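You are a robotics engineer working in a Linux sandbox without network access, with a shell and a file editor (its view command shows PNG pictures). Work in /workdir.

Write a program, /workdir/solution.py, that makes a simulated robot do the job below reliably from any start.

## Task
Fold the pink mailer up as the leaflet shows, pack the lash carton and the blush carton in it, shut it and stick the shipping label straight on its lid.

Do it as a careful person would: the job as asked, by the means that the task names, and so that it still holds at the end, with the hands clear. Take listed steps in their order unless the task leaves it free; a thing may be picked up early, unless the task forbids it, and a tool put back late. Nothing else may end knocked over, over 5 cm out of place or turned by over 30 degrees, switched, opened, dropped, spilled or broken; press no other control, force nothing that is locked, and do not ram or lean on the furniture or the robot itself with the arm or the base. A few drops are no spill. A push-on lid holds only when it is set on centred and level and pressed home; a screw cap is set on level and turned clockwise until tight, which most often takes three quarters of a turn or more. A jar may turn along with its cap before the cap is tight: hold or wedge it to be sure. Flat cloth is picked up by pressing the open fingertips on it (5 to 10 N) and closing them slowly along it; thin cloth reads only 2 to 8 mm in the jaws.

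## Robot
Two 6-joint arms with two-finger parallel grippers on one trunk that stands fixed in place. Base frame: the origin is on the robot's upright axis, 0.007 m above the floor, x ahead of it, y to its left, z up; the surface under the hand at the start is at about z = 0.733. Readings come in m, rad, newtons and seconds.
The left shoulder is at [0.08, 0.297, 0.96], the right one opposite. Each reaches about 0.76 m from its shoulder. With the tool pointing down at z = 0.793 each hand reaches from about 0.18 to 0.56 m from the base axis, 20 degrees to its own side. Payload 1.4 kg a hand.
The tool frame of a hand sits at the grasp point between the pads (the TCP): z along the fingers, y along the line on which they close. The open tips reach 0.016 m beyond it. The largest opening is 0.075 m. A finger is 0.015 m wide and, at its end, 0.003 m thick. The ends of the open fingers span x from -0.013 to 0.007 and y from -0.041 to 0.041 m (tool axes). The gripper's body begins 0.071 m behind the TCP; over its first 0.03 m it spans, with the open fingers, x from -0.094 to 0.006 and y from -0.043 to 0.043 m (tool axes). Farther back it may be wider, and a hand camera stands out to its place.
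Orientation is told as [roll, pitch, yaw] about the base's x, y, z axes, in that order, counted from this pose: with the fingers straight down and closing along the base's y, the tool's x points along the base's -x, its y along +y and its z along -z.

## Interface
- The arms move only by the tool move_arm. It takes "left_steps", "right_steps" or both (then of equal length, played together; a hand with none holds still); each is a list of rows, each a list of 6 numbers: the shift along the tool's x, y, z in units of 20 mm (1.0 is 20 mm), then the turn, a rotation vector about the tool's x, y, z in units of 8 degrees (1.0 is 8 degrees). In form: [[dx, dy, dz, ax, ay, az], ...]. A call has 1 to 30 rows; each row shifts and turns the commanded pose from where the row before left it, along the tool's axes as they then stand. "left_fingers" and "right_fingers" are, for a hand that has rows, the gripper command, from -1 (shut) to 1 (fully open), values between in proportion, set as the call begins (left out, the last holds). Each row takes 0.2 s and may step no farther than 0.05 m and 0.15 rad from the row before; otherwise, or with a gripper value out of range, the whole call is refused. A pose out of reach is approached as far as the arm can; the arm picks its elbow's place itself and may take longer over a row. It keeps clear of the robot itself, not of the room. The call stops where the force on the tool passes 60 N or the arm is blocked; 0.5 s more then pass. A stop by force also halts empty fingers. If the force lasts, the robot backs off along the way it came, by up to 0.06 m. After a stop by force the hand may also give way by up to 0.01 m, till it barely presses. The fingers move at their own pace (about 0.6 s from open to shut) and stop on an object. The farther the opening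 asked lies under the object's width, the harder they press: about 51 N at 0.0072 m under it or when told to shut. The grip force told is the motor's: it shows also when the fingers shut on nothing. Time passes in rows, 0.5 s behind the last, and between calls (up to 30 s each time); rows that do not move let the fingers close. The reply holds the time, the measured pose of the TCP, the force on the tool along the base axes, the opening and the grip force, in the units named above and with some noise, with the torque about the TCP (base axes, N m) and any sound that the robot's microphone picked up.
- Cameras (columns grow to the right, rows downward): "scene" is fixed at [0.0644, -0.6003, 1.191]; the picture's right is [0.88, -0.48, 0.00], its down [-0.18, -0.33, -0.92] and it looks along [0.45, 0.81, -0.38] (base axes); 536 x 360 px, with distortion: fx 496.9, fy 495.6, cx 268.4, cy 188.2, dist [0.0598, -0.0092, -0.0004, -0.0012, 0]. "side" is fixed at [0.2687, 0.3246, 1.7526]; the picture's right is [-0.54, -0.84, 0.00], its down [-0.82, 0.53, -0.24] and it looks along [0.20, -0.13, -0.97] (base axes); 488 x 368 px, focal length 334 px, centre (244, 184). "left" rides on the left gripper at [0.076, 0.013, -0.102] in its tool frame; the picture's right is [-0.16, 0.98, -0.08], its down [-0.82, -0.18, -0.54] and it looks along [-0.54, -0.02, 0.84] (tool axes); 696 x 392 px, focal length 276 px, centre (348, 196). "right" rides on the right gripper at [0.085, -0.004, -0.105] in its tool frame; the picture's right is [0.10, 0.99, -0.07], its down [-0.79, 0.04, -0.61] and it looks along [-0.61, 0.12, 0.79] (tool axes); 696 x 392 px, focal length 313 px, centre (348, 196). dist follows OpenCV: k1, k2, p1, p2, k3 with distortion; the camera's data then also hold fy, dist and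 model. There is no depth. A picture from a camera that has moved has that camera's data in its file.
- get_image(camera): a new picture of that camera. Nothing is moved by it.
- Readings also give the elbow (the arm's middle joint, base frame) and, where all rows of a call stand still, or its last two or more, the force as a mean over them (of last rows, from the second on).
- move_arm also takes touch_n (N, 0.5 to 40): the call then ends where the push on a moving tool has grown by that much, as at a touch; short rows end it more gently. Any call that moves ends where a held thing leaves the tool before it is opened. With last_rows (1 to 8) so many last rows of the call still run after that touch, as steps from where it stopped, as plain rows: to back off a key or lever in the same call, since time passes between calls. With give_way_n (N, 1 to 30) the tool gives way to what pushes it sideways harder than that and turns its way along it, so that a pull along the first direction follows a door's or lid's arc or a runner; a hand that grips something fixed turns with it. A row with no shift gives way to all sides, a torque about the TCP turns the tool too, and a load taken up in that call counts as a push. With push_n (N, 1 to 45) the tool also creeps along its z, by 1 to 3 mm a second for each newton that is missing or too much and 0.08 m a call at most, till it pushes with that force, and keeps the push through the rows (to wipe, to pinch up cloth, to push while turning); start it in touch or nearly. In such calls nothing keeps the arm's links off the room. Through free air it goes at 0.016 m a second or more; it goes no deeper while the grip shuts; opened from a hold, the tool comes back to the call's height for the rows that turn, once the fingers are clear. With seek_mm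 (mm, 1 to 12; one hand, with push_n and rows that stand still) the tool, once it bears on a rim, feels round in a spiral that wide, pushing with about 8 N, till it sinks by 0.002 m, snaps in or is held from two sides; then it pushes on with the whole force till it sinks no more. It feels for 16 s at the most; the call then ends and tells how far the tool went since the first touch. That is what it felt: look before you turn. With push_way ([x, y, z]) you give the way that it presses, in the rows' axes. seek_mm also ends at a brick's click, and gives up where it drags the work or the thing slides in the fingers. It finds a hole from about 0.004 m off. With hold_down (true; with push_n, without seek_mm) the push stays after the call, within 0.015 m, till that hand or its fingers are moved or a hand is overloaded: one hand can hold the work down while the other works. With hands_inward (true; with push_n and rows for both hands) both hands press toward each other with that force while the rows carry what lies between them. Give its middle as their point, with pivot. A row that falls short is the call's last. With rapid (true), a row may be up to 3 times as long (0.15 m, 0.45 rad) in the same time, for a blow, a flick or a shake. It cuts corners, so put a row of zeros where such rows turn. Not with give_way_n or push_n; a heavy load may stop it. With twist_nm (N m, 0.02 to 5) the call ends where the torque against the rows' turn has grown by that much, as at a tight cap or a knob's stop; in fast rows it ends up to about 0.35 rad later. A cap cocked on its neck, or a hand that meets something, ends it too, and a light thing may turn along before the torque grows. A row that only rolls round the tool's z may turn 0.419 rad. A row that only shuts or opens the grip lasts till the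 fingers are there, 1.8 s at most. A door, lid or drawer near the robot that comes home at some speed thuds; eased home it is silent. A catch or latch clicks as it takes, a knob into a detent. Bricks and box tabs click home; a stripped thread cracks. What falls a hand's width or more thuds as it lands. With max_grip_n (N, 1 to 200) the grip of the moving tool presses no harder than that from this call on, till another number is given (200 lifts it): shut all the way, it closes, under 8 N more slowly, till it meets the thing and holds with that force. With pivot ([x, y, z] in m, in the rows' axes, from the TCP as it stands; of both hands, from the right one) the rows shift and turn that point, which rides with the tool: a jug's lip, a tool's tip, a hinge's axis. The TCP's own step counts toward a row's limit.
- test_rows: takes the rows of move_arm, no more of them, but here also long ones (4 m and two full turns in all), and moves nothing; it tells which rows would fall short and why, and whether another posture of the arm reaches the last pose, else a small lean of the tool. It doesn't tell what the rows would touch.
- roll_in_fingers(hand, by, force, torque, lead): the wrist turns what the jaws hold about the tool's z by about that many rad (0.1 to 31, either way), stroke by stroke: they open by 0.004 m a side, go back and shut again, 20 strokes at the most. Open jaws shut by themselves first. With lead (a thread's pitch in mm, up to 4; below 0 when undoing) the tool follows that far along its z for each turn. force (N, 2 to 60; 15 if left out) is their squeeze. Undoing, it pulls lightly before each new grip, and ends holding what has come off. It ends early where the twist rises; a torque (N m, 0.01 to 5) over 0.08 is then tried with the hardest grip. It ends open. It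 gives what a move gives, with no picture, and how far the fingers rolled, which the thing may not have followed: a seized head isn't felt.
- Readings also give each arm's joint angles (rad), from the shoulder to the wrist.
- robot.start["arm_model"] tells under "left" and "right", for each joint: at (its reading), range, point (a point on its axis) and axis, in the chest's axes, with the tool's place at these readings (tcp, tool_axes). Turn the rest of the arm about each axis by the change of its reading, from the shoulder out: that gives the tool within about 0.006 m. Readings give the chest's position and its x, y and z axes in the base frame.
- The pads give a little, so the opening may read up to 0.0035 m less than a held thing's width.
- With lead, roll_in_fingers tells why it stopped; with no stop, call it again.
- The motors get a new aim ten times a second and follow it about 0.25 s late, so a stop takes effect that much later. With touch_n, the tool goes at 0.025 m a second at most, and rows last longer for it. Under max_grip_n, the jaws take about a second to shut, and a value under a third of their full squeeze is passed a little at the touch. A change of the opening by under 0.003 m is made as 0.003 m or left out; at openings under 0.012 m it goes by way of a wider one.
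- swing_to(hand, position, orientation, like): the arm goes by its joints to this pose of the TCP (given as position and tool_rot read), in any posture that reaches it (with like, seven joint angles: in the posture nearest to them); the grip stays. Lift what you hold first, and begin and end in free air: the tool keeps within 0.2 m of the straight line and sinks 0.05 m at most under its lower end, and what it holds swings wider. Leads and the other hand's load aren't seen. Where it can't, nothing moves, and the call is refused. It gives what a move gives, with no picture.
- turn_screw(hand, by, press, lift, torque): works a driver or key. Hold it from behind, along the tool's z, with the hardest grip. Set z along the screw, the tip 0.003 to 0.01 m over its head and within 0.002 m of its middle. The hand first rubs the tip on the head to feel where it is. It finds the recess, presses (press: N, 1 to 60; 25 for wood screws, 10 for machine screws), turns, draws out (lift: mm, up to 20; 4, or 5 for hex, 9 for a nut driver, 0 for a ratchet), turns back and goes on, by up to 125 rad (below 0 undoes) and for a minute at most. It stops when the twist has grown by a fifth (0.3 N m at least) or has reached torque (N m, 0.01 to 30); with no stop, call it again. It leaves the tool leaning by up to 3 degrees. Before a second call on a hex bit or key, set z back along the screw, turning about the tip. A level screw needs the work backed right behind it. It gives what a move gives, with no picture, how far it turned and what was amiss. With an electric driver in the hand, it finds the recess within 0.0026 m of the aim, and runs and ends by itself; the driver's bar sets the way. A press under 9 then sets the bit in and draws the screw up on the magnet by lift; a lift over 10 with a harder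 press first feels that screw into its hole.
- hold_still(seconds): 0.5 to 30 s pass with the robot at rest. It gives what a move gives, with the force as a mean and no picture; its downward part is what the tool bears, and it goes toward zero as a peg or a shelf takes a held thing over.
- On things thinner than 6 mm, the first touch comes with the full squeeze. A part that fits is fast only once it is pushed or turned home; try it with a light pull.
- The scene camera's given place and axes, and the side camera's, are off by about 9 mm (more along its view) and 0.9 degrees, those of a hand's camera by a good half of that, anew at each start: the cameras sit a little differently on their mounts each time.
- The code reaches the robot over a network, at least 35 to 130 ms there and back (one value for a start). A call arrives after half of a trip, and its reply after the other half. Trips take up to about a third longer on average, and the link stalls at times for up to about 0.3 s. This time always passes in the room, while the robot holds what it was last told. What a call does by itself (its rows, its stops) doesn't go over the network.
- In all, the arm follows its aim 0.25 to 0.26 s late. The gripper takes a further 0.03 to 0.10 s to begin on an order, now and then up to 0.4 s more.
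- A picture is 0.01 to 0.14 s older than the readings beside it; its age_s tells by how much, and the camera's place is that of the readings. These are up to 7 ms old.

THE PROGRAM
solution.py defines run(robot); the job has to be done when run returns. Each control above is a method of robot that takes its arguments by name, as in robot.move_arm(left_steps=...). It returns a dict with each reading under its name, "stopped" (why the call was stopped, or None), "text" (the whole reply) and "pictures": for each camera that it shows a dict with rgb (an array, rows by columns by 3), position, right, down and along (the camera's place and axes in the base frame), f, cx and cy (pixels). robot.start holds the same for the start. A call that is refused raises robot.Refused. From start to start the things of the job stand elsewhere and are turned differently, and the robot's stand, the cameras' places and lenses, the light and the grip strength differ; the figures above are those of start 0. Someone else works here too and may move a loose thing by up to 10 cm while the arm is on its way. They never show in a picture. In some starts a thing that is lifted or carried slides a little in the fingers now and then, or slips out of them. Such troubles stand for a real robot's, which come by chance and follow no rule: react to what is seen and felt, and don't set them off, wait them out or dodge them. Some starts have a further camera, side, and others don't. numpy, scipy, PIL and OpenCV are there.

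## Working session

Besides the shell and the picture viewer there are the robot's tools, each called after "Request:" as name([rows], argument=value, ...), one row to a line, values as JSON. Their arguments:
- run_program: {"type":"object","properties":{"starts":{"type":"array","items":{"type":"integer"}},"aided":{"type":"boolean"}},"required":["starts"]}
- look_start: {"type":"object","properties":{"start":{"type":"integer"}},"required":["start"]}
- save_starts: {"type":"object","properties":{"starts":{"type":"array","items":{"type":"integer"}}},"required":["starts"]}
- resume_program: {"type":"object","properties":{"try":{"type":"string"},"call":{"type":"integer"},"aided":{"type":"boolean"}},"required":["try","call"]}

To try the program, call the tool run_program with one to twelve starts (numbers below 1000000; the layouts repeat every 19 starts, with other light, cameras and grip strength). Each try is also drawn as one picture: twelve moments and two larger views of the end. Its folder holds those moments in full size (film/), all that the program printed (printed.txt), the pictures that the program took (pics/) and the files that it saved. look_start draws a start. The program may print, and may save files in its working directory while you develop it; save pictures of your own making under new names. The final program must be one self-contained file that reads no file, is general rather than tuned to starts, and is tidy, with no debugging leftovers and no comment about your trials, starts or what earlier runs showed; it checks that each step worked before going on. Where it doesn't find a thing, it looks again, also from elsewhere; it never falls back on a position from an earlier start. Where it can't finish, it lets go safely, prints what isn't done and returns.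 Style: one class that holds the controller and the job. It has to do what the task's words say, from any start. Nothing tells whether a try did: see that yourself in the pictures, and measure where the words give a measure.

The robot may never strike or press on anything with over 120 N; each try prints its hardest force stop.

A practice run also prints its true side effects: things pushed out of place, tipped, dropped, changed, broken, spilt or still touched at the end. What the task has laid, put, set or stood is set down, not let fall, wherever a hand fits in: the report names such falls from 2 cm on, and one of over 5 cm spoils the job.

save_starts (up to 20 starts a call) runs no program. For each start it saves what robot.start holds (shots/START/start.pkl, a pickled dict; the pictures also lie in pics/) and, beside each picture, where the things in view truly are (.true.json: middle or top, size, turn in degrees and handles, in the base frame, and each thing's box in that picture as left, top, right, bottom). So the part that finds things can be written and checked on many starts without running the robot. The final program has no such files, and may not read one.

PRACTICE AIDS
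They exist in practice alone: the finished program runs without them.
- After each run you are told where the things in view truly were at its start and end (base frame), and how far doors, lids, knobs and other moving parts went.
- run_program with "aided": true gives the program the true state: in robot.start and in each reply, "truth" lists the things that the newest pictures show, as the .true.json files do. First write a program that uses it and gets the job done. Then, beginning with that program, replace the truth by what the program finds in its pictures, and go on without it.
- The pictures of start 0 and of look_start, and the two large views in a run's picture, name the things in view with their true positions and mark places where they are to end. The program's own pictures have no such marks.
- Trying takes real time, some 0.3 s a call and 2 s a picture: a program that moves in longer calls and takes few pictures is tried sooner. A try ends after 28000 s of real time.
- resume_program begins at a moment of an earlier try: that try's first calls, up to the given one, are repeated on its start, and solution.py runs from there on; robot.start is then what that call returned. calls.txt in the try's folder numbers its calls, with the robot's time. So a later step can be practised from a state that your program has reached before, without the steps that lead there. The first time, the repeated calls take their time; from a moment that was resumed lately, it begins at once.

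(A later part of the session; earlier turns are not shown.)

Request:
resume_program(try="008_start9", call=23, aided=true)

```text
start 9: the program ran to its end; ended at 73 s after 37 calls; force stops 0; side effects: order box is still touched; picture: runs/028_start9/film.png
truly, at the start (base frame, m): pink mailer middle [0.439, 0.037, 0.74], turned -90.0 degrees; lash carton middle [0.579, 0.375, 0.748], turned 176.0 degrees; pink mailer inside top [0.443, 0.037, 0.742], turned -90.0 degrees; blush carton middle [0.628, 0.262, 0.748], turned -131.0 degrees; shipping label middle [0.562, -0.211, 0.814], turned -124.0 degrees; pink mailer right front ear middle [0.353, -0.083, 0.74], turned to -0.0 degrees (shut 90.0, open 0.0); pink mailer right outer wall middle [0.44, -0.093, 0.74], turned to -0.0 degrees (shut 90.0, open 0.0); pink mailer right wall top middle [0.44, -0.128, 0.74], turned to 0.0 degrees (shut 90.0, open 0.0); pink mailer right inner wall middle [0.44, -0.162, 0.74], turned to 0.0 degrees (shut 90.0, open 0.0); pink mailer front wall middle [0.352, 0.037, 0.74], turned to 0.0 degrees (shut 90.0, open 0.0); pink mailer right back ear middle [0.526, -0.083, 0.74], turned to 0.0 degrees (shut 90.0, open 0.0); pink mailer back wall middle [0.528, 0.037, 0.74], turned to -0.0 degrees (shut 90.0, open 0.0); pink mailer left front ear middle [0.353, 0.157, 0.74], turned to -0.0 degrees (shut 90.0, open 0.0); label feeder middle [0.596, -0.234, 0.776], turned -124.0 degrees; pink mailer left outer wall middle [0.439, 0.167, 0.74], turned to -0.0 degrees (shut 90.0, open 0.0); pink mailer right lid wing middle [0.614, -0.073, 0.74], turned to 0.0 degrees (shut 90.0, open 0.0)
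truly, at the end (base frame, m): pink mailer middle [0.441, 0.039, 0.74], turned -90.0 degrees; lash carton middle [0.579, 0.375, 0.748], turned 176.0 degrees; pink mailer inside top [0.445, 0.039, 0.742], turned -90.0 degrees; blush carton middle [0.628, 0.262, 0.748], turned -131.0 degrees; shipping label middle [0.562, -0.211, 0.814], turned -124.0 degrees; pink mailer back wall middle [0.529, 0.039, 0.74], turned to 0.0 degrees (shut 90.0, open 0.0); pink mailer right back ear middle [0.527, -0.081, 0.741], turned to 0.1 degrees (shut 90.0, open 0.0); pink mailer right outer wall middle [0.441, -0.091, 0.741], turned to 0.0 degrees (shut 90.0, open 0.0); pink mailer front wall middle [0.353, 0.039, 0.741], turned to 0.0 degrees (shut 90.0, open 0.0); pink mailer right wall top middle [0.441, -0.126, 0.741], turned to -0.0 degrees (shut 90.0, open 0.0); pink mailer lid middle [0.616, 0.038, 0.74], turned to -0.0 degrees (shut 90.0, open 0.0); pink mailer left front ear middle [0.355, 0.159, 0.741], turned to 0.9 degrees (shut 90.0, open 0.0); pink mailer right front ear middle [0.354, -0.081, 0.741], turned to 0.0 degrees (shut 90.0, open 0.0); pink mailer right lid wing middle [0.616, -0.072, 0.741], turned to 0.1 degrees (shut 90.0, open 0.0); pink mailer left back ear middle [0.528, 0.159, 0.741], turned to 0.0 degrees (shut 90.0, open 0.0); pink mailer left outer wall middle [0.441, 0.169, 0.741], turned to 0.0 degrees (shut 90.0, open 0.0)
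truly, parts that move: pink mailer right front ear turns from 90 (shut) to 0 (open) degrees: -0 at the start, -0 to -0 on the way, 0 at the end; pink mailer right outer wall turns from 90 (shut) to 0 (open) degrees: -0 at the start, -0 to -0 on the way, 0 at the end; pink mailer right wall top turns from 90 (shut) to 0 (open) degrees: 0 at the start, 0 to 0 on the way, -0 at the end; pink mailer right inner wall turns from 90 (shut) to 0 (open) degrees: 0 at the start, 0 to 0 on the way, -0 at the end; pink mailer front wall turns from 90 (shut) to 0 (open) degrees: 0 at the start, 0 to 0 on the way, 0 at the end; pink mailer right back ear turns from 90 (shut) to 0 (open) degrees: 0 at the start, 0 to 0.1 on the way, 0.1 at the end; pink mailer back wall turns from 90 (shut) to 0 (open) degrees: -0 at the start, -0 to -0 on the way, 0 at the end; pink mailer left front ear turns from 90 (shut) to 0 (open) degrees: -0 at the start, -0 to 0.9 on the way, 0.9 at the end
```

```bash
cd /workdir && ./last.sh
```

```text
## runs/028_start9
resumed /workdir/runs/008_start9/state_23_cal.pkl
[28 35.0] in l[-121 181 11] F[-5 8 2] w30.5 box[0 1 1] -0 
[30 36.5] 8 l[-121 182 15] F[-6 -0 -2] w30.5 box[0 1 1] -0 llw=3
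[31 37.3] 16 l[-120 182 21] F[-5 -6 -1] w30.5 box[0 1 1] -0 llw=11
[32 38.1] 28 l[-83 176 38] F[ 1 0 -2] w30.0 box[0 1 1] -0 
[33 38.9] 40 l[-76 175 47] F[-2 -7 0] w30.0 box[0 1 1] -0 
[34 39.7] 52 l[-68 176 57] F[ 1 9 -1] w30.0 box[0 1 1] -0 
[35 41.7] free l[-138 183 104] F[-0 -9 -1] w30.0 box[0 1 1] -0 
[36 41.7] seen box[0 1 1] -0 
[40 50.0] in l[-130 -86  8] F[-5 0 1] w30.5 box[-1 1 1] -0 
[42 51.7] 8 l[-123 -88 15] F[ 1 1 -2] w30.0 box[-1 1 1] -0 
[43 52.5] 16 l[-114 -86 27] F[ 0 -2 0] w30.0 box[-1 1 1] -0 
[44 53.3] 28 l[-109 -87 35] F[-1 -0 -1] w30.0 box[-1 1 1] -0 
[45 54.1] 40 l[-102 -88 46] F[ 0 0 -1] w30.0 box[-1 1 1] -0 
[46 54.9] 52 l[-94 -89 52] F[-0 -1 -2] w30.0 box[-1 1 1] -0 
[47 56.7] free l[-144 -88 105] F[ 0 -1 -1] w30.0 box[-1 1 1] -0 
[48 56.7] seen box[-1 1 1] -0 
[52 65.9] in l[-35 -87 22] F[-2 -1 1] w30.0 box[-1 0 0] -0 
[54 67.5] 8 l[-32 -75 37] F[-0 1 -2] w30.0 box[-1 0 0] -0 
[55 68.3] 16 l[-32 -71 50] F[-1 -2 -1] w30.0 box[-1 0 0] -0 
[56 69.1] 28 l[-33 -68 60] F[-0 -0 -3] w30.0 box[-1 0 0] -0 
[57 69.8] 40 l[-35 -64 66] F[ 0 0 -3] w30.0 box[-1 0 0] -0 
[58 70.7] 52 l[-35 -58 71] F[ 5 2 -1] w30.0 box[-1 0 0] -0 
[59 72.7] free l[ -37 -117 109] F[-1 -1 -2] w30.0 box[-1 0 0] -0 
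[60 72.7] seen box[-1 0 0] -0 
== state 60 x
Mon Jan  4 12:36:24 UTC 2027
```

```bash
cd /workdir && cat > dev/e11.py <<'E'
def relocate(j):
    j.box=j.gauge@true_box(j.robot.T); j.box[2,3]=j.table
def steps(j):
    def a():
        j.move(speed=250,**{h:[j.stand_by(h)] for h in SIDE})
        j.hold_down('right',-30,85,slant(35,40),slant(90,-130),force=28)
        for mode,lean in (('pad',7),('pad',14),('pad',22),('pad',35),('side',-5),('side',5),('side',15),('side',28),('fin',28),('fin',40)):
            w=40 if mode=='pad' else 0
            def E(x,z,f=0,fz=0): return j.near('left',(-147+x,82,z),slant(lean,0),(-1,0,0) if mode=='fin' else (0,-1,0),(f,0,fz),(w/2,0,0))
            off={'pad':0,'side':-2,'fin':-5}[mode]; zo={'pad':0,'side':0,'fin':3.5}[mode]
            def go(*ps,**k):
                j.move(left=[E(p[0]+off,p[1]+zo,*p[2:]) for p in ps],speed=100,**k); d=j.box[:3,:3].T@(j.tip('left')[:3,3]-E(off,zo)[0][:3,3]); f=j.box[:3,:3].T@j.force('left')
                return f"({d[0]:.0f},{d[2]:.1f}|{-f[0]:.0f},{f[2]:.0f}|{true_angles(j.robot.fresh).get('left back ear',-99):.0f})"
            for f in (4,7):
                go((-8,25),(-8,8),fingers={'left':w})
                if f==4: j.look('left')
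                o=[go((-8,0,0,-4)),go((-3,0,3,-4),(0,0,6,-4),(0,0,f+2,-3))]
                if f==7: j.look('left')
                o+=[go((0,0,f,0)),go((0,4,f,0.3)),go((1,8,f,.6)),go((1,11,f,1))]
                dprint(mode,lean,f,*o)
                go((1,11),(-12,25)); relocate(j)
    yield 'x',a
E
./build.sh dev/e11.py dev/chain.py; python3 rep.py nokeep=1 | cut -c1-130 | sed -n '1p;9p;20p'
```

```text
pad 7 4 (-10,0.1|-0,4|0) (0,0.2|7,3|0) (0,0.3|5,-0|0) (0,2.1|4,-1|2) (0,6.1|5,-1|6) (1,9.4|5,-2|10)
side -5 4 (-8,0.2|-1,4|0) (-1,0.2|8,3|-0) (-1,0.3|5,-0|0) (-0,2.4|5,-1|2) (0,6.4|5,-1|7) (1,9.6|5,-2|10)
fin 40 7 (-12,0.6|1,5|0) (8,1.3|8,3|-0) (9,2.1|6,-0|-0) (37,14.1|-1,-1|0) (37,19.0|-0,-1|0) (38,23.4|-0,-1|0)
```

Request:
resume_program(try="008_start9", call=23, aided=true)

```text
start 9: the program ran to its end; ended at 188 s after 182 calls; force stops 0; side effects: order box back is still touched; picture: runs/029_start9/film.png
truly, at the start (base frame, m): pink mailer middle [0.439, 0.037, 0.74], turned -90.0 degrees; lash carton middle [0.579, 0.375, 0.748], turned 176.0 degrees; pink mailer inside top [0.443, 0.037, 0.742], turned -90.0 degrees; blush carton middle [0.628, 0.262, 0.748], turned -131.0 degrees; shipping label middle [0.562, -0.211, 0.814], turned -124.0 degrees; pink mailer right front ear middle [0.353, -0.083, 0.74], turned to -0.0 degrees (shut 90.0, open 0.0); pink mailer right outer wall middle [0.44, -0.093, 0.74], turned to -0.0 degrees (shut 90.0, open 0.0); pink mailer right wall top middle [0.44, -0.128, 0.74], turned to 0.0 degrees (shut 90.0, open 0.0); pink mailer right inner wall middle [0.44, -0.162, 0.74], turned to 0.0 degrees (shut 90.0, open 0.0); pink mailer front wall middle [0.352, 0.037, 0.74], turned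 to 0.0 degrees (shut 90.0, open 0.0); pink mailer right back ear middle [0.526, -0.083, 0.74], turned to 0.0 degrees (shut 90.0, open 0.0); pink mailer back wall middle [0.528, 0.037, 0.74], turned to -0.0 degrees (shut 90.0, open 0.0); pink mailer left front ear middle [0.353, 0.157, 0.74], turned to -0.0 degrees (shut 90.0, open 0.0); label feeder middle [0.596, -0.234, 0.776], turned -124.0 degrees; pink mailer left outer wall middle [0.439, 0.167, 0.74], turned to -0.0 degrees (shut 90.0, open 0.0); pink mailer right lid wing middle [0.614, -0.073, 0.74], turned to 0.0 degrees (shut 90.0, open 0.0)
truly, at the end (base frame, m): pink mailer middle [0.441, 0.037, 0.741], turned -89.0 degrees; lash carton middle [0.579, 0.375, 0.748], turned 176.0 degrees; pink mailer inside top [0.445, 0.037, 0.742], turned -89.0 degrees; blush carton middle [0.628, 0.262, 0.748], turned -131.0 degrees; shipping label middle [0.562, -0.211, 0.814], turned -124.0 degrees; pink mailer back wall middle [0.53, 0.038, 0.74], turned to 0.0 degrees (shut 90.0, open 0.0); pink mailer left back ear middle [0.527, 0.157, 0.741], turned to 0.0 degrees (shut 90.0, open 0.0); pink mailer right back ear middle [0.529, -0.082, 0.741], turned to 0.0 degrees (shut 90.0, open 0.0); pink mailer left wall top middle [0.44, 0.202, 0.741], turned to -0.0 degrees (shut 90.0, open 0.0); pink mailer left inner wall middle [0.44, 0.236, 0.741], turned to -0.0 degrees (shut 90.0, open 0.0); pink mailer left outer wall middle [0.44, 0.167, 0.741], turned to 0.0 degrees (shut 90.0, open 0.0); pink mailer lid middle [0.616, 0.038, 0.74], turned to 0.0 degrees (shut 90.0, open 0.0); pink mailer right lid wing middle [0.617, -0.072, 0.741], turned to 0.1 degrees (shut 90.0, open 0.0); pink mailer left lid wing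 middle [0.615, 0.149, 0.741], turned to 0.1 degrees (shut 90.0, open 0.0); pink mailer right outer wall middle [0.443, -0.093, 0.741], turned to 0.0 degrees (shut 90.0, open 0.0); pink mailer right wall top middle [0.443, -0.128, 0.741], turned to -0.0 degrees (shut 90.0, open 0.0)
truly, parts that move: pink mailer right front ear turns from 90 (shut) to 0 (open) degrees: -0 at the start, -0 to -0 on the way, -0 at the end; pink mailer right outer wall turns from 90 (shut) to 0 (open) degrees: -0 at the start, -0 to -0 on the way, 0 at the end; pink mailer right wall top turns from 90 (shut) to 0 (open) degrees: 0 at the start, 0 to 0 on the way, -0 at the end; pink mailer right inner wall turns from 90 (shut) to 0 (open) degrees: 0 at the start, 0 to 0 on the way, -0 at the end; pink mailer front wall turns from 90 (shut) to 0 (open) degrees: 0 at the start, 0 to 0 on the way, -0 at the end; pink mailer right back ear turns from 90 (shut) to 0 (open) degrees: 0 at the start, 0 to 0 on the way, 0 at the end; pink mailer back wall turns from 90 (shut) to 0 (open) degrees: -0 at the start, -0 to -0 on the way, 0 at the end; pink mailer left front ear turns from 90 (shut) to 0 (open) degrees: -0 at the start, -0 to -0 on the way, -0 at the end
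```

```bash
cd /workdir && ./last.sh
```

```text
## runs/029_start9
resumed /workdir/runs/008_start9/state_23_cal.pkl
pad 7 4 (-10,0.3|2,4|0) (6,1.6|5,1|0) (5,2.4|2,-2|0) (4,2.6|4,-1|0) (5,5.4|5,-0|4) (5,10.3|2,-1|8)
pad 7 7 (-8,0.3|1,4|0) (7,2.3|6,2|0) (6,2.7|7,-0|0) (6,6.0|7,-0|4) (7,9.8|6,-0|8) (7,14.3|2,-2|12)
pad 14 4 (-9,0.1|2,7|0) (5,2.6|4,0|-0) (4,2.6|3,0|0) (4,3.2|3,0|0) (4,8.9|5,-1|7) (4,12.1|3,-1|10)
pad 14 7 (-9,0.5|-0,5|0) (6,2.6|6,2|0) (5,2.9|6,0|0) (5,3.3|5,-1|0) (6,6.2|7,-2|3) (6,12.4|4,-2|10)
pad 22 4 (-10,0.9|-1,4|0) (4,1.9|5,2|0) (3,2.2|3,2|0) (3,3.0|3,-0|0) (4,6.9|3,-0|4) (4,11.5|2,-3|9)
pad 22 7 (-10,0.2|0,6|0) (6,2.8|8,3|0) (5,6.0|5,-1|3) (5,5.4|7,-1|2) (5,8.0|6,-1|5) (6,13.4|6,0|11)
pad 35 4 (-10,0.6|1,6|0) (4,2.6|5,-0|0) (3,3.1|4,1|0) (3,3.3|4,-1|0) (3,5.3|2,1|3) (17,17.1|-0,-2|1)
pad 35 7 (-12,1.1|4,5|1) (5,3.2|9,3|0) (4,3.2|6,0|0) (4,5.3|6,-1|2) (4,6.2|6,1|3) (34,21.4|-0,2|0)
side -5 4 (-9,0.3|1,4|0) (5,1.0|7,1|0) (4,3.3|3,0|2) (4,6.6|2,-2|5) (4,8.6|-0,-2|6) (5,9.0|2,-0|8)
side -5 7 (-10,0.4|2,5|0) (7,1.2|8,0|0) (5,1.6|6,1|0) (6,7.8|7,1|8) (7,12.0|4,0|11) (7,13.2|6,-0|13)
side 5 4 (-9,0.1|-1,7|0) (5,1.6|5,4|-0) (4,1.7|2,-0|0) (4,3.7|3,-1|2) (4,7.6|4,1|6) (5,10.2|3,-0|9)
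side 5 7 (-9,0.0|1,8|0) (6,1.0|10,3|0) (5,4.0|6,1|3) (6,5.2|4,-2|3) (6,7.7|5,-2|6) (6,11.2|6,0|10)
side 15 4 (-8,0.6|-1,4|0) (5,0.9|6,3|0) (4,1.4|4,1|0) (4,2.3|3,-0|0) (4,5.7|4,-1|4) (4,10.2|3,-1|9)
side 15 7 (-11,0.1|1,6|0) (6,1.1|9,3|0) (5,1.4|6,2|0) (5,4.1|6,-0|3) (6,7.3|7,-3|5) (6,12.9|6,-0|12)
side 28 4 (-8,-0.0|2,6|0) (4,1.0|5,3|0) (4,2.1|5,-2|0) (3,3.8|4,1|2) (20,11.5|0,-1|1) (20,14.8|0,-1|1)
side 28 7 (-11,0.3|1,3|1) (6,1.9|9,3|0) (5,2.5|6,-1|0) (5,2.9|5,-1|1) (5,7.1|6,-1|6) (33,19.5|0,2|0)
fin 28 4 (-11,-0.5|0,6|0) (11,1.5|4,2|0) (11,2.4|2,2|0) (13,3.9|0,-1|0) (19,10.4|-0,-2|0) (20,13.3|1,-1|0)
fin 28 7 (-10,-0.6|1,8|0) (12,1.5|7,3|-0) (13,2.4|3,1|0) (34,7.9|0,-2|0) (36,12.8|0,0|0) (38,19.4|-1,-2|0)
fin 40 4 (-9,-0.3|-1,6|0) (11,2.2|5,2|-0) (10,3.1|2,-1|0) (11,4.1|1,0|0) (17,11.3|1,-2|0) (20,16.4|0,-1|0)
fin 40 7 (-12,-0.2|1,7|0) (13,3.0|7,2|0) (13,4.4|3,-1|0) (33,9.7|-0,-0|0) (36,15.5|0,-1|0) (36,20.1|-1,-0|0)
== state 205 x
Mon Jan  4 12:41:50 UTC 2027
```

```bash
cd /workdir
cat > dev/e11.py <<'E'
def relocate(j):
    j.box=j.gauge@true_box(j.robot.T); j.box[2,3]=j.table
def trial(j,name,crease,y,L,T,lean,co,F,angles,pitch=0,camera=-1,on=BASE):
    def E(r,a,f=0,t=0,z=0):
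        c,s=np.cos(a*DEG),np.sin(a*DEG)
        return j.near('left',(crease-(r+2)*c,y,z+abs(pitch)/10+(r+2)*s),slant(lean-co*a,0)+[0,np.tan(pitch*DEG),0],(0,camera,0),(f*c+t*s,0,t*c-f*s),on=on)
    def go(*ps,**k):
        j.move(left=[E(*p) for p in ps],speed=100,**k); d=carry(invert(j.box@on),j.tip('left')[:3,3])-[crease,y,0]; f=(j.box@on)[:3,:3].T@j.force('left')
        return f"({np.hypot(d[0],d[2])-L-2:.0f},{np.arctan2(d[2],-d[0])/DEG:.0f}|{-f[0]:.0f},{f[1]:.0f},{f[2]:.0f}|{true_angles(j.robot.fresh).get(name,-99):.0f})"
    go((L+6,0,0,0,60),(L+6,0,0,0,8),fingers={'left':0}); j.look('left')
    o=[go((L+6,0,0,-4),(L+6,0,0,-4),(L+2,0,3,-4),(L,0,6,-4),(L-3,0,F+1,-3))]; snap(j,'f')
    for a in angles: o+=[go((L-4,a,F,T*min(1,a/13)))]
    go((L,a),(L+15,a,0,0,10),(L+15,a,0,0,50))
    dprint(name,lean,co,F,*o,true_angles(j.robot.fresh).get(name)); 
    if j.robot.rep: status(j)
    relocate(j)
def steps(j):
    def a():
        j.move(speed=250,**{h:[j.stand_by(h)] for h in SIDE})
        j.hold_down('right',5,45,slant(40,0),slant(90,-165),force=32)
        Q=dict(camera=1,on=level_pose(0,0,0,90*DEG))
        for lean,F in((-5,7),(-5,10),(3,7),(3,10),(10,6),(10,9)): trial(j,'front',-56.5,25,63,5.3,lean,0,F,(0,5,9,12),**Q)
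        trial(j,'front',-56.5,25,63,5.3,5,.5,9,(0,5,10,16,24,32,40),**Q)
        j.hold_down('right',-30,140,slant(35,50),slant(90,-135),force=28)
        trial(j,'left wing',-87.2,183,53,3,3,0,7,(0,5,10,16,24,32,40,48),pitch=25)
        j.hold_down('right',-30,85,slant(35,40),slant(90,-130),force=28)
        trial(j,'left back ear',-95,82,52,1.8,3,0,6,(0,5,10,16,24,32,40,48))
        j.hold_down('right',-30,-85,slant(35,20),slant(90,-120),force=28)
        trial(j,'left front ear',-95,-82,52,1.8,3,.4,6,(0,5,10,16,24,32,40,48))
    yield 'x',a
E
./build.sh dev/e11.py dev/chain.py; python3 rep.py nokeep=1 | cut -c1-210 | tail -n 10
```

```text
front 10 0 6 (-0,0|10,1,4|-0) (-0,0|9,1,1|-0) (-1,3|8,-0,-2|3) (-1,7|8,-0,-3|7) (-0,11|9,0,-3|7) -0.01149435563611959
[42 43.5] box[ 0 0 -0] -0 | R.tip>floor:33 L.tip>table:5 L.tip>front:6
front 10 0 9 (-0,0|12,1,4|-0) (-0,0|11,1,1|-0) (-1,3|10,-0,-2|3) (-1,7|11,-0,-3|7) (-0,10|12,0,-3|8) -0.011497656159796872
[50 50.6] box[-0 1 -0] -0 | R.tip>floor:33 L.tip>table:5 L.tip>front:10
front 5 0.5 9 (-0,0|12,1,4|-0) (-0,0|12,1,1|-0) (-0,5|13,2,-1|5) (-0,11|13,2,-1|8) (1,17|14,2,-1|9) (1,22|15,2,-1|10) (2,26|18,2,-1|10) (-7,34|28,6,-3|-0) -0.010481333678113137
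[61 60.0] box[ 3 2 -0] -0 | R.tip>floor:33 L.tip>table:5 L.tip>front:10 L.j5>R.j4:30 L.j5>R.fore:7
left wing 3 0 7 (0,3|10,-8,4|-0) (0,3|9,-8,1|0) (-0,5|9,-4,-1|2) (-0,9|9,-3,-1|6) (-0,13|9,-3,-2|9) (0,17|10,-5,-2|13) (0,22|10,-5,-1|18) (1,29|10,-6,-0|25) (1,35|11,-8,1|31) 9.826309385608926
[74 77.6] box[1 0 0] -0 llw=10 | R.tip>floor:28 L.j5>R.fore:37 L.j5>R.j4:4 R.tip>lid:24 L.tip>table:5 L.tip>left_wing:8
command:351 <move:368 <go:768 <trial:773 <a:787 <experiment:796 RuntimeError("the left hand can't reach [531. 173. 840.]")
took 12 s
```

```bash
cd /workdir && sed -i "s/Q=dict(camera=1,/Q=dict(camera=1,pitch=-18,/; s/48),pitch=25)/48),pitch=35)/; s/1.8,3,0,6,(0,5,10,16,24,32,40,48))/1.8,3,0,6,(0,5,10,16,24,32,40,48),pitch=15)/; s/-30,140,slant(35,50)/-60,130,slant(38,40)/" dev/e11.py; ./build.sh dev/e11.py dev/chain.py; python3 rep.py nokeep=1 | cut -c1-210 | tail -n 8
```

```text
[61 60.0] box[ 0 2 -0] -1 | R.tip>floor:33 L.tip>table:6 L.tip>front:11
left wing 3 0 7 (1,4|10,-6,5|-0) (-0,4|9,-4,1|0) (-0,7|8,-1,-1|3) (-1,13|8,-1,-2|9) (-1,17|8,-0,-2|12) (-0,22|9,0,-2|17) (0,28|9,0,-1|22) (0,33|9,0,-0|28) (-22,81|4,0,1|10) 9.94810980718619
[74 77.6] box[-1 1 0] -1 llw=10 | R.tip>floor:31 R.tip>lid:24 L.tip>table:11 L.tip>left_wing:8
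left back ear 3 0 6 (0,2|9,-4,4|-0) (0,2|8,-3,1|-0) (0,3|7,-1,-1|1) (0,8|7,-1,-1|6) (0,12|8,-1,-1|10) (0,17|8,-1,-1|15) (1,24|8,-1,-0|22) (1,30|8,-1,1|28) (1,36|8,-1,1|34) 11.927708223101863
[87 92.2] box[ 0 0 -0] 0 lbe=12 llw=10 | R.tip>lid:23 R.tip>back:29 L.tip>table:21 L.tip>left_back_ear:7
left front ear 3 0.4 6 (0,0|9,-1,3|0) (0,0|8,-1,0|0) (0,3|8,-0,-1|3) (-0,8|8,-0,-1|8) (-0,13|8,-1,-1|13) (-0,21|8,-1,0|21) (0,30|9,-2,2|30) (0,38|9,-3,3|38) (0,46|8,-3,4|45) 17.535144337832968
[100 108.0] box[ 0 -0 -0] 0 lbe=12 lfe=18 llw=10 | R.tip>back:28 R.tip>front:31 L.tip>table:5 L.tip>left_front_ear:7
took 14 s
```

Request:
resume_program(try="008_start9", call=23, aided=true)

```text
start 9: the program ran to its end; ended at 145 s after 100 calls; force stops 0; side effects: order box front is still touched; picture: runs/030_start9/film.png
truly, at the start (base frame, m): pink mailer middle [0.439, 0.037, 0.74], turned -90.0 degrees; lash carton middle [0.579, 0.375, 0.748], turned 176.0 degrees; pink mailer inside top [0.443, 0.037, 0.742], turned -90.0 degrees; blush carton middle [0.628, 0.262, 0.748], turned -131.0 degrees; shipping label middle [0.562, -0.211, 0.814], turned -124.0 degrees; pink mailer right front ear middle [0.353, -0.083, 0.74], turned to -0.0 degrees (shut 90.0, open 0.0); pink mailer right outer wall middle [0.44, -0.093, 0.74], turned to -0.0 degrees (shut 90.0, open 0.0); pink mailer right wall top middle [0.44, -0.128, 0.74], turned to 0.0 degrees (shut 90.0, open 0.0); pink mailer right inner wall middle [0.44, -0.162, 0.74], turned to 0.0 degrees (shut 90.0, open 0.0); pink mailer front wall middle [0.352, 0.037, 0.74], turned to 0.0 degrees (shut 90.0, open 0.0); pink mailer right back ear middle [0.526, -0.083, 0.74], turned to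 0.0 degrees (shut 90.0, open 0.0); pink mailer back wall middle [0.528, 0.037, 0.74], turned to -0.0 degrees (shut 90.0, open 0.0); pink mailer left front ear middle [0.353, 0.157, 0.74], turned to -0.0 degrees (shut 90.0, open 0.0); label feeder middle [0.596, -0.234, 0.776], turned -124.0 degrees; pink mailer left outer wall middle [0.439, 0.167, 0.74], turned to -0.0 degrees (shut 90.0, open 0.0); pink mailer right lid wing middle [0.614, -0.073, 0.74], turned to 0.0 degrees (shut 90.0, open 0.0)
truly, at the end (base frame, m): pink mailer middle [0.463, 0.043, 0.741], turned -99.0 degrees; lash carton middle [0.579, 0.375, 0.748], turned 176.0 degrees; pink mailer inside top [0.467, 0.042, 0.742], turned -99.0 degrees; blush carton middle [0.628, 0.262, 0.748], turned -131.0 degrees; shipping label middle [0.562, -0.211, 0.814], turned -124.0 degrees; pink mailer front wall middle [0.376, 0.056, 0.74], turned to 0.0 degrees (shut 90.0, open 0.0); pink mailer right front ear middle [0.359, -0.063, 0.741], turned to 0.1 degrees (shut 90.0, open 0.0); pink mailer left front ear middle [0.395, 0.173, 0.749], turned to 19.5 degrees (shut 90.0, open 0.0); pink mailer right outer wall middle [0.443, -0.086, 0.741], turned to 0.1 degrees (shut 90.0, open 0.0); pink mailer left outer wall middle [0.483, 0.171, 0.741], turned to 0.0 degrees (shut 90.0, open 0.0); pink mailer left wall top middle [0.488, 0.206, 0.741], turned to -0.0 degrees (shut 90.0, open 0.0); pink mailer right wall top middle [0.438, -0.12, 0.741], turned to -0.0 degrees (shut 90.0, open 0.0); pink mailer left inner wall middle [0.493, 0.239, 0.741], turned to -0.0 degrees (shut 90.0, open 0.0); pink mailer back wall middle [0.55, 0.029, 0.741], turned to -0.0 degrees (shut 90.0, open 0.0); pink mailer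 right inner wall middle [0.433, -0.154, 0.741], turned to -0.0 degrees (shut 90.0, open 0.0); pink mailer right back ear middle [0.531, -0.089, 0.741], turned to 0.3 degrees (shut 90.0, open 0.0)
truly, parts that move: pink mailer right front ear turns from 90 (shut) to 0 (open) degrees: -0 at the start, -0 to 0.1 on the way, 0.1 at the end; pink mailer right outer wall turns from 90 (shut) to 0 (open) degrees: -0 at the start, -0 to 0.1 on the way, 0.1 at the end; pink mailer right wall top turns from 90 (shut) to 0 (open) degrees: 0 at the start, 0 to 0 on the way, -0 at the end; pink mailer right inner wall turns from 90 (shut) to 0 (open) degrees: 0 at the start, 0 to 0 on the way, -0 at the end; pink mailer front wall turns from 90 (shut) to 0 (open) degrees: 0 at the start, 0 to 7.8 on the way, 0 at the end; pink mailer right back ear turns from 90 (shut) to 0 (open) degrees: 0 at the start, 0 to 0.3 on the way, 0.3 at the end; pink mailer back wall turns from 90 (shut) to 0 (open) degrees: -0 at the start, -0 to 0.8 on the way, -0 at the end; pink mailer left front ear turns from 90 (shut) to 0 (open) degrees: -0 at the start, -0 to 47.7 on the way, 19.5 at the end
```

```bash
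cd /workdir && ./last.sh
```

```text
## runs/030_start9
resumed /workdir/runs/008_start9/state_23_cal.pkl
front -5 0 7 (-7,5|7,1,2|-0) (-7,5|5,0,0|0) (-7,7|5,0,-2|2) (-6,12|4,-1,-3|6) (-6,16|5,0,-3|8) -0.0
front -5 0 10 (-14,7|9,2,1|0) (-14,8|5,1,-0|0) (-38,47|-2,-2,-2|0) (-35,80|0,-0,-2|0) (-30,88|-3,-4,-1|0) 0.5
front 3 0 7 (-5,4|8,1,2|-0) (-5,6|1,-2,-2|1) (-5,9|4,-0,-2|3) (-27,48|-2,-2,-2|1) (-26,65|1,1,-3|1) 0.6
front 3 0 10 (-39,60|4,1,2|1) (-39,62|3,3,2|1) (-35,76|-1,-2,-2|1) (-28,84|-3,-1,-0|1) (-23,87|1,0,-1|1) 0.8
front 10 0 6 (-2,4|6,1,1|0) (-3,5|8,1,2|1) (-3,8|1,-1,-3|3) (-20,33|1,-0,-2|1) (-23,66|-1,-1,1|1) 0.6
front 10 0 9 (-36,47|0,-0,1|-0) (-36,52|1,-1,-1|-0) (-32,64|2,0,-4|-0) (-25,75|-1,-2,-0|-0) (-20,81|0,-0,-1|-0) -0.0
front 5 0.5 9 (-8,7|8,2,2|2) (-8,9|7,2,1|4) (-30,55|1,0,-1|0) (-25,81|1,0,-1|0) (-19,88|5,1,0|0) (-17,89|6,2,1|0) (-15,89|5,2,-0|0) (-14,90|6,1,1|0) 0.4
left wing 3 0 7 (-47,75|0,1,1|0) (-44,121|-1,10,-0|0) (-44,116|-1,2,-1|0) (-38,113|0,-3,-1|0) (-31,114|1,1,-1|0) (-29,119|2,-9,0|0) (-28,123|-1,7,-2|0) (-28,127|1,-7,-0|0) (-25,128|0,-3,1|0) 0.1
left back ear 3 0 6 (-5,3|6,4,2|0) (-5,4|7,1,1|0) (-5,5|5,3,-1|1) (-4,8|4,10,-1|3) (-4,14|5,2,-0|9) (-4,18|7,-2,-0|13) (-4,25|6,-8,1|20) (-4,30|5,5,0|24) (-3,39|7,-9,2|34) 12.1
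left front ear 3 0.4 6 (-5,1|7,1,5|-0) (-4,2|6,3,0|-0) (-4,4|5,-0,-1|2) (-4,8|7,-0,0|6) (-4,13|7,3,-2|10) (-4,20|8,-5,2|18) (-4,30|7,-4,2|26) (-3,39|8,-3,3|35) (-2,51|7,-4,3|48) 19.5
== state 123 x
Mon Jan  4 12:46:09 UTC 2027
```

```bash
cd /workdir
python3 - <<'E'
s=open('src/e_fold.py').read()
a=s.index('    def by_edge(')
s=s[:a]+'''    def by_edge(self, hand, crease, y):
        """Gives a function for path points on arcs about the crease of a side panel that lies flat."""
        def arc(radius, angle, lean, inward=0, lift=0, pad=0, z=0):
            c, s = np.cos(angle * DEG), np.sin(angle * DEG)
            return self.near(hand, (crease - radius * c, y, z + radius * s), slant(lean, 0), pad=(pad, 0, 0),
                             push=(inward * c + lift * s, 0, lift * c - inward * s))
        return arc

    def prise(self, hand, arc, length, top=46):
        """Bends a flat side panel up by its cut edge, so that it stays ajar; tells whether the finger held on."""
        self.move(fingers={hand: 0}, speed=200, **{hand: [arc(length + 8, 0, 3, z=z) for z in (60, 8)]})
        path = [arc(length + 8, 0, 3, 0, -4)] * 2 + [arc(length + 4, 0, 3, 3, -4), arc(length, 0, 3, 6, -4), arc(length, 0, 3, 5.5, -1)]
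        path += [arc(length, a, 3 - 0.4 * a, 5.5, 1.6 * min(1, a / 13)) for a in np.array([0, 0.1, 0.25, 0.5, 0.75, 1]) * top]
        self.move(speed=100, **{hand: path})
        held = np.linalg.norm(self.tip(hand)[:3, 3] - path[-1][0][:3, 3]) < 14
        status(self, f"V {held}", hand)
        self.move(fingers={hand: 0}, **{hand: [arc(length + 2, top - 6, -10), arc(length + 20, top - 16, 5)]})
        return held

    def pinch(self, hand, arc, length, depth=26):
        """Gets a finger under a panel that is ajar and pinches it."""
        self.move(fingers={hand: 30}, **{hand: [arc(length + 20, 12, 35, pad=15), arc(length + 12, 3, 48, pad=15),
                                                arc(length - 12, 3, 48, 1, -1, 15), arc(length - 14, 25, 48, 2, 1, 15),
                                                arc(length - depth, 42, 48, 1, 1, 15)]})
        status(self, "under", hand)
        self.move(fingers={hand: 0}, squeeze=200, speed=40, **{hand: [arc(length - depth, 42, 48)]})
        status(self, "grip", hand)
        return self.opening(hand) > 1

    def start_wall(self, wall):
        """Starts the front or back wall's crease by pulling the wall up by its left ear."""
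        way = PANELS[wall][1][1]
        if not self.prise("left", self.by_edge("left", -95, way * 82), 52) or not self.pinch("left", self.by_edge("left", -95, way * 92), 52):
            raise RuntimeError("no ear")
        place = self.place_of("left")
        point = lambda angle, pull: self.near("left", place, slant(48, 0), push=(0, 0, pull), on=folded({wall: angle})[wall])
        self.move(left=[point(15, 2), point(32, 2), point(50, 2)]); status(self, 50, "left"); snap(self, "f")
        self.move(left=[point(36, 1), point(22, 0)]); status(self, 22, "left")
        self.let_go("left", (-45, 0, 25), 25)

    def fold_front_wall(self):
        def point(angle, radius=50, pull=0, press=0):
            frame = folded({"front": angle})["front"]
            return self.near("left", carry(frame, (-22, -56.5 - radius, -2)), slant(40, 90), (-1, 0, 0), frame[:3, :3] @ [0, press, pull])
        self.move(fingers={"left": 0}, speed=200, left=[point(50, 120), point(20, 85), point(6, 80)])
        self.move(speed=100, left=[point(7, 52), point(12, 45, 2, 3), point(25, 47, 5, 3), point(45, 48, 6, 3)]); status(self, 45, "left"); snap(self, "l")
        self.move(left=[point(a, 50, 6, 3) for a in (65, 85, 100)]); status(self, 100, "left")
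        self.move(left=[point(120, 50, 6, 2), point(140, 50, 9, 1)]); status(self, 140, "left"); snap(self, "l")
        self.note(self.robot.hold_still(seconds=5))
        self.move(left=[point(125, 50, 4), point(105, 50, 2), point(85), point(60, 60), point(70, 120)]); status(self, "off", "left")

    def behind_lid(self, angle, pull=0, depth=10, press=0):
        """A path point at which the left hand's open jaws have the wing between them and push the lid at its edge."""
        fold, dip = (np.interp(angle, (5, 25, 50, 90, 145), values) * DEG for values in ((34, 30, 24, 8, -3), (-25, -10, 8, 25, 24)))
        along = np.array([np.cos(fold) * np.cos(dip), -np.sin(dip), -np.sin(fold) * np.cos(dip)])
        return self.near("left", (-87.2, 188, 0) + depth * along, along, (0, -1, 0), (pull * np.sin(fold) / 2, -press, pull), (0, 0, 20),
                         folded({"back": angle})["back"])

    def fold_back_wall(self):
        self.hold_down("right", -10, 2, slant(38, 65), slant(90, -150), height=15); status(self, "hold", "right")
        low = lambda x, y, z: self.near("left", (x, y, z), slant(52, 28), pad=(0, 0, 20))
        self.move(fingers={"left": 40}, speed=200, left=[low(-175, 150, 50), low(-160, 165, 8), low(-115, 186, 8)]); status(self, "in", "left")
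        self.move(speed=100, left=[self.behind_lid(16, 0.5, 0), self.behind_lid(28, 1.5)]); status(self, 28, "left"); snap(self, "f")
        self.move(left=[self.behind_lid(a, 2.3) for a in (45, 65, 85, 96)]); status(self, 96, "left"); snap(self, "f")
        self.move(left=[self.behind_lid(a, pull) for a, pull in ((80, 1.3), (65, 0.7), (50, 0))]); status(self, 50, "left")
        self.hold_down("right", -200, -22, slant(35, 78), slant(90, -102), 28, 70); status(self, "hold", "right")
        self.move(left=[self.behind_lid(a, pull, press=pull / 2) for a, pull in ((70, 1), (85, 1.6), (100, 2.2))]); status(self, 100, "left")
        self.move(left=[self.behind_lid(a, pull, press=1) for a, pull in ((115, 2.2), (130, 2.2), (145, 3))]); status(self, 145, "left"); snap(self, "f")
        self.note(self.robot.hold_still(seconds=5))
        self.move(left=[self.behind_lid(a, pull) for a, pull in ((130, 1.5), (110, 1), (90, 0.3), (78, 0))])
        self.let_go("left", (-90, -15, 40))

'''
open('src/e_fold.py','w').write(s)
s=open('dev/e10.py').read()
s=s[:s.index('def steps')]+'''def steps(j):
    def front0():
        j.move(speed=250,**{h:[j.stand_by(h)] for h in SIDE}); j.look('left')
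        j.hold_down('right',0,20,slant(38,15),slant(90,-125),30); status(j,'hold','right'); j.start_wall('front')
    yield 'front0',front0
    yield 'front',j.fold_front_wall
    yield 'back0',lambda:(j.move(left=[j.stand_by('left')],speed=250),j.start_wall('back'))
    yield 'back',j.fold_back_wall
'''
s=s.replace("j.look('scene')","j.look('side')")
open('dev/e10.py','w').write(s)
E
./build.sh dev/e10.py dev/chain.py; python3 rep.py
```

```text
[3 5.2] hold r[ 2 20 6] F[ 1 -0 32] w0.0 box[-0 0 -0] -0 | R.tip>floor:32
[5 9.6] V True l[-134 -82 38] F[-8 -2 3] w0.0 box[-0 0 -0] 0 lfe=45 | R.tip>floor:32 L.tip>table:5 L.tip>left_front_ear:7
[7 13.4] under l[-106 -91 27] F[-3 3 -1] w30.1 box[-0 0 -0] 0 lfe=40 | R.tip>floor:31 L.tip>left_front_ear:6 L.fing>left_front_ear:7
[8 14.3] grip l[-114 -91 19] F[ 1 -2 1] w2.4 box[-0 0 -0] 0 lfe=42 | R.tip>floor:31 L.tip>left_front_ear:12 L.fing>left_front_ear:13
command:351 <move:368 <start_wall:633 <front0:762 <experiment:772 RuntimeError("the left hand can't reach [373. 151. 778.]")
took 2 s
```

View /workdir/v/rep.png

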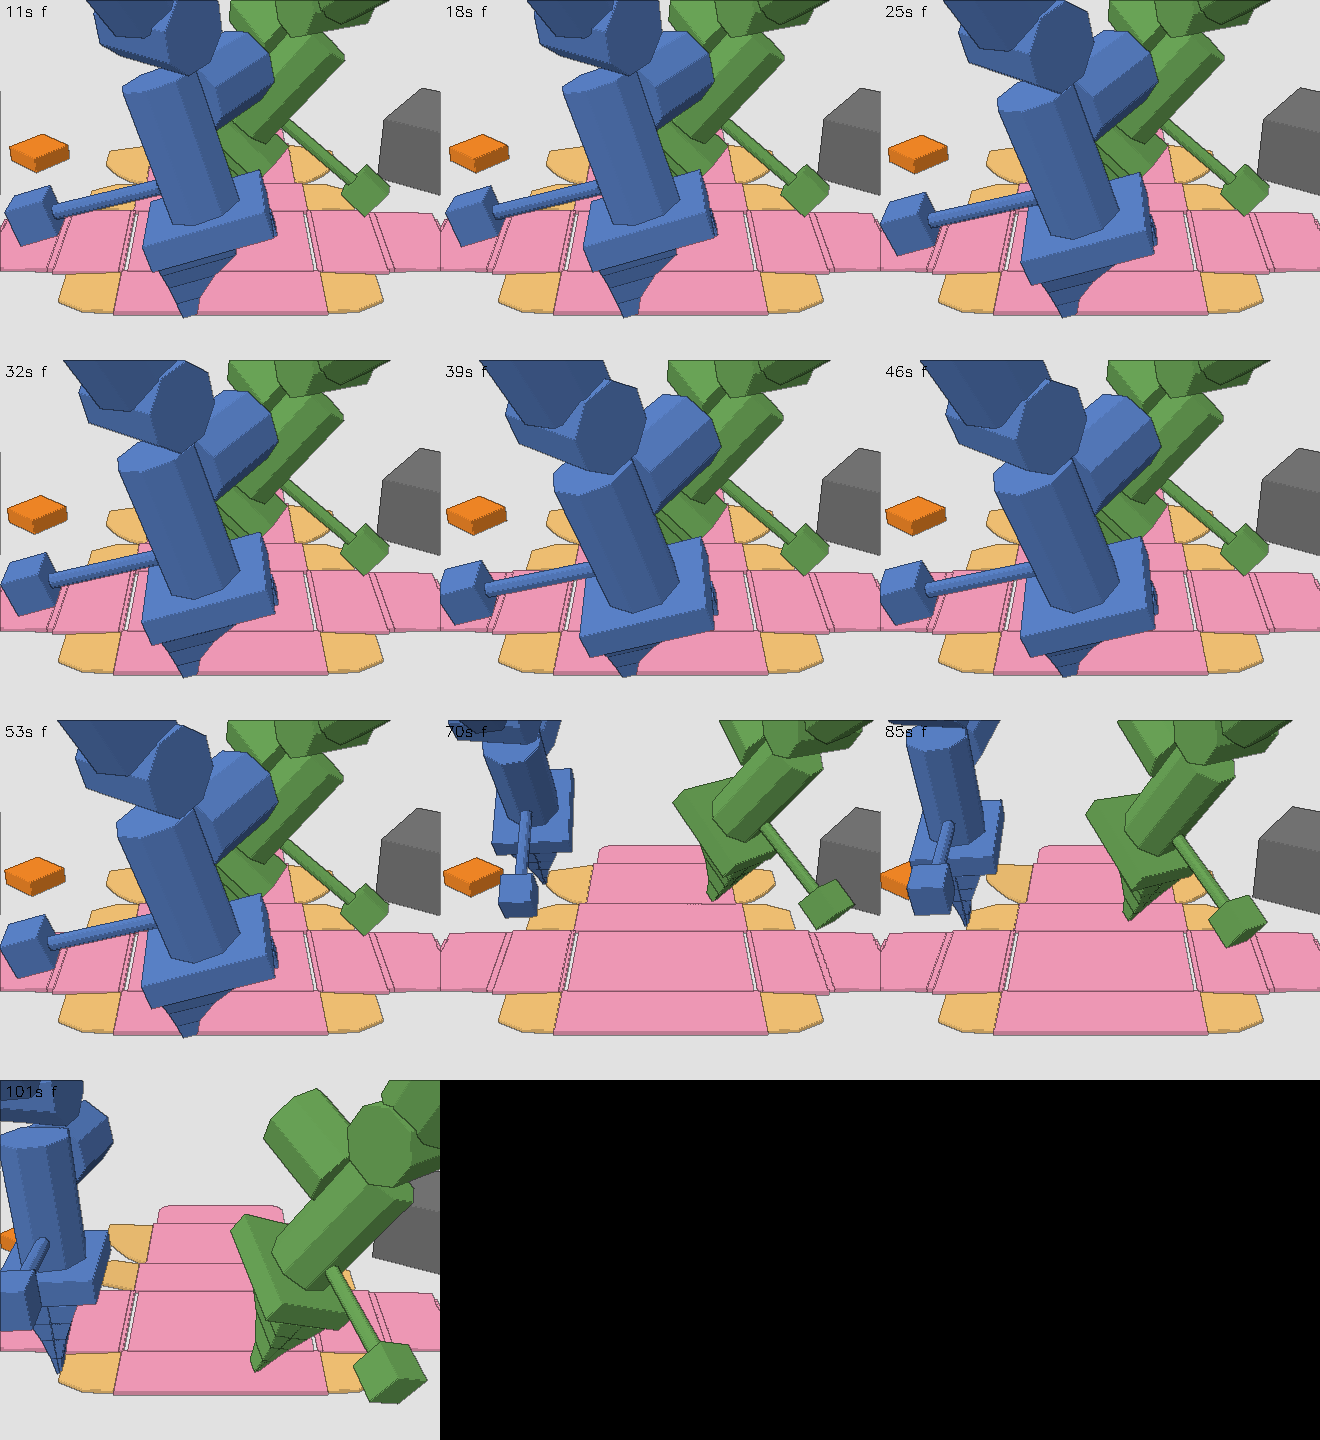

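```bash
cd /workdir && python3 - <<'E'
s=open('src/e_fold.py').read()
s=s.replace("def by_edge(self, hand, crease, y):","def by_edge(self, hand, crease, y, pitch=0.0):").replace("z + radius * s), slant(lean, 0), pad","z + radius * s), slant(lean, 0) + [0, pitch, 0], pad")
s=s.replace('self.by_edge("left", -95, way * 92), 52)','self.by_edge("left", -95, way * 90, pitch), 52)').replace('''        way = PANELS[wall][1][1]
        if not''','''        way, pitch = (1, 0) if wall == "back" else (-1, 0.45)
        if not''').replace("place, slant(48, 0), push=(0, 0, pull)","place, slant(48, 0) + [0, pitch, 0], push=(0, 0, pull)")
open('src/e_fold.py','w').write(s)
E
./build.sh dev/e10.py dev/chain.py; python3 rep.py | tail -n +3
```

```text
[7 13.6] under l[-106 -89 27] F[-4 2 -2] w30.1 box[-0 0 -0] 0 lfe=40 | R.tip>floor:31 L.tip>left_front_ear:6 L.fing>left_front_ear:1
[8 14.5] grip l[-114 -89 19] F[ 2 -1 2] w2.5 box[ 0 0 -0] 0 lfe=42 | R.tip>floor:31 L.tip>left_front_ear:7 L.fing>left_front_ear:7
[9 16.8] 50 l[-114 -66 38] F[ 1 -5 -1] w2.4 box[-0 0 -0] 0 fw=49 lfe=42 | R.tip>floor:31 L.tip>left_front_ear:15 L.fing>left_front_ear:14
[10 18.1] 22 l[-114 -81 29] F[-1 2 -1] w2.4 box[ 0 -0 -0] 0 fw=22 lfe=42 | R.tip>floor:32 L.tip>left_front_ear:13 L.fing>left_front_ear:14
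[12 19.4] seen | R.tip>floor:32 L.fing>left_front_ear:1 L.tip>left_front_ear:0
[14 25.8] 45 l[-22 -87 35] F[ 1 -3 -6] w0.0 box[ 0 0 -0] 0 fw=54 lfe=17 | R.tip>floor:32 L.tip>front:7 L.fing>front:7
[15 26.9] 100 l[-22 -72 35] F[ -2 -14 5] w0.0 box[ 4 15 -0] -3 fw=55 lfe=17 rfe=-8 | R.tip>floor:43 L.tip>front:12 L.fing>front:11 R.cam>right_front_ear:9
[16 27.8] 140 l[-21 -44 14] F[ -2 -12 5] w0.0 box[10 39 -0] -7 fw=52 lfe=17 rfe=-4 | R.tip>floor:30 L.fing>front:186 R.cam>right_front_ear:14 L.tip>front:170 L.fin>front:9
[18 34.7] off l[ -24 -100 111] F[-1 1 -1] w0.0 box[10 39 -0] -7 fw=23 lfe=17 | R.tip>floor:33 L.fing>front:5 L.fin>front:10 R.cam>right_front_ear:4 L.tip>front:3
[19 34.7] seen | 
command:351 <move:368 <prise:607 <start_wall:629 <<lambda>:765 <experiment:772 RuntimeError("the left hand can't reach [549. 190. 819.]")
took 5 s
```

```bash
cd /workdir && sed -i 's/slant(38,15),slant(90,-125),30/slant(36,10),slant(90,-170),30/' dev/e10.py; ./build.sh dev/e10.py dev/chain.py; python3 rep.py | tail -n +8
```

```text
[14 26.2] 45 l[-22 -87 35] F[ 1 -3 -6] w0.0 box[ 0 0 -0] 0 fw=54 lfe=17 | R.tip>floor:17 L.tip>front:10 L.fing>front:8
[15 27.3] 100 l[-22 -57 45] F[-1 -8 3] w0.0 box[ 0 0 -0] -0 fw=93 lfe=18 | R.tip>floor:16 L.tip>front:6 L.fing>front:2
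[16 28.2] 140 l[-21 -25 32] F[-1 -7 7] w0.0 box[ 1 2 -0] -0 fw=136 lfe=3 | R.tip>floor:17 L.tip>front:16
[18 35.1] off l[ -24 -100 111] F[-1 1 -1] w0.0 box[ 1 2 -0] -0 fw=77 lfe=17 | R.tip>floor:17 L.tip>front:9
[19 35.1] seen | 
command:351 <move:368 <prise:610 <start_wall:629 <<lambda>:765 <experiment:772 RuntimeError("the left hand can't reach [524. 167. 776.]")
took 5 s
```

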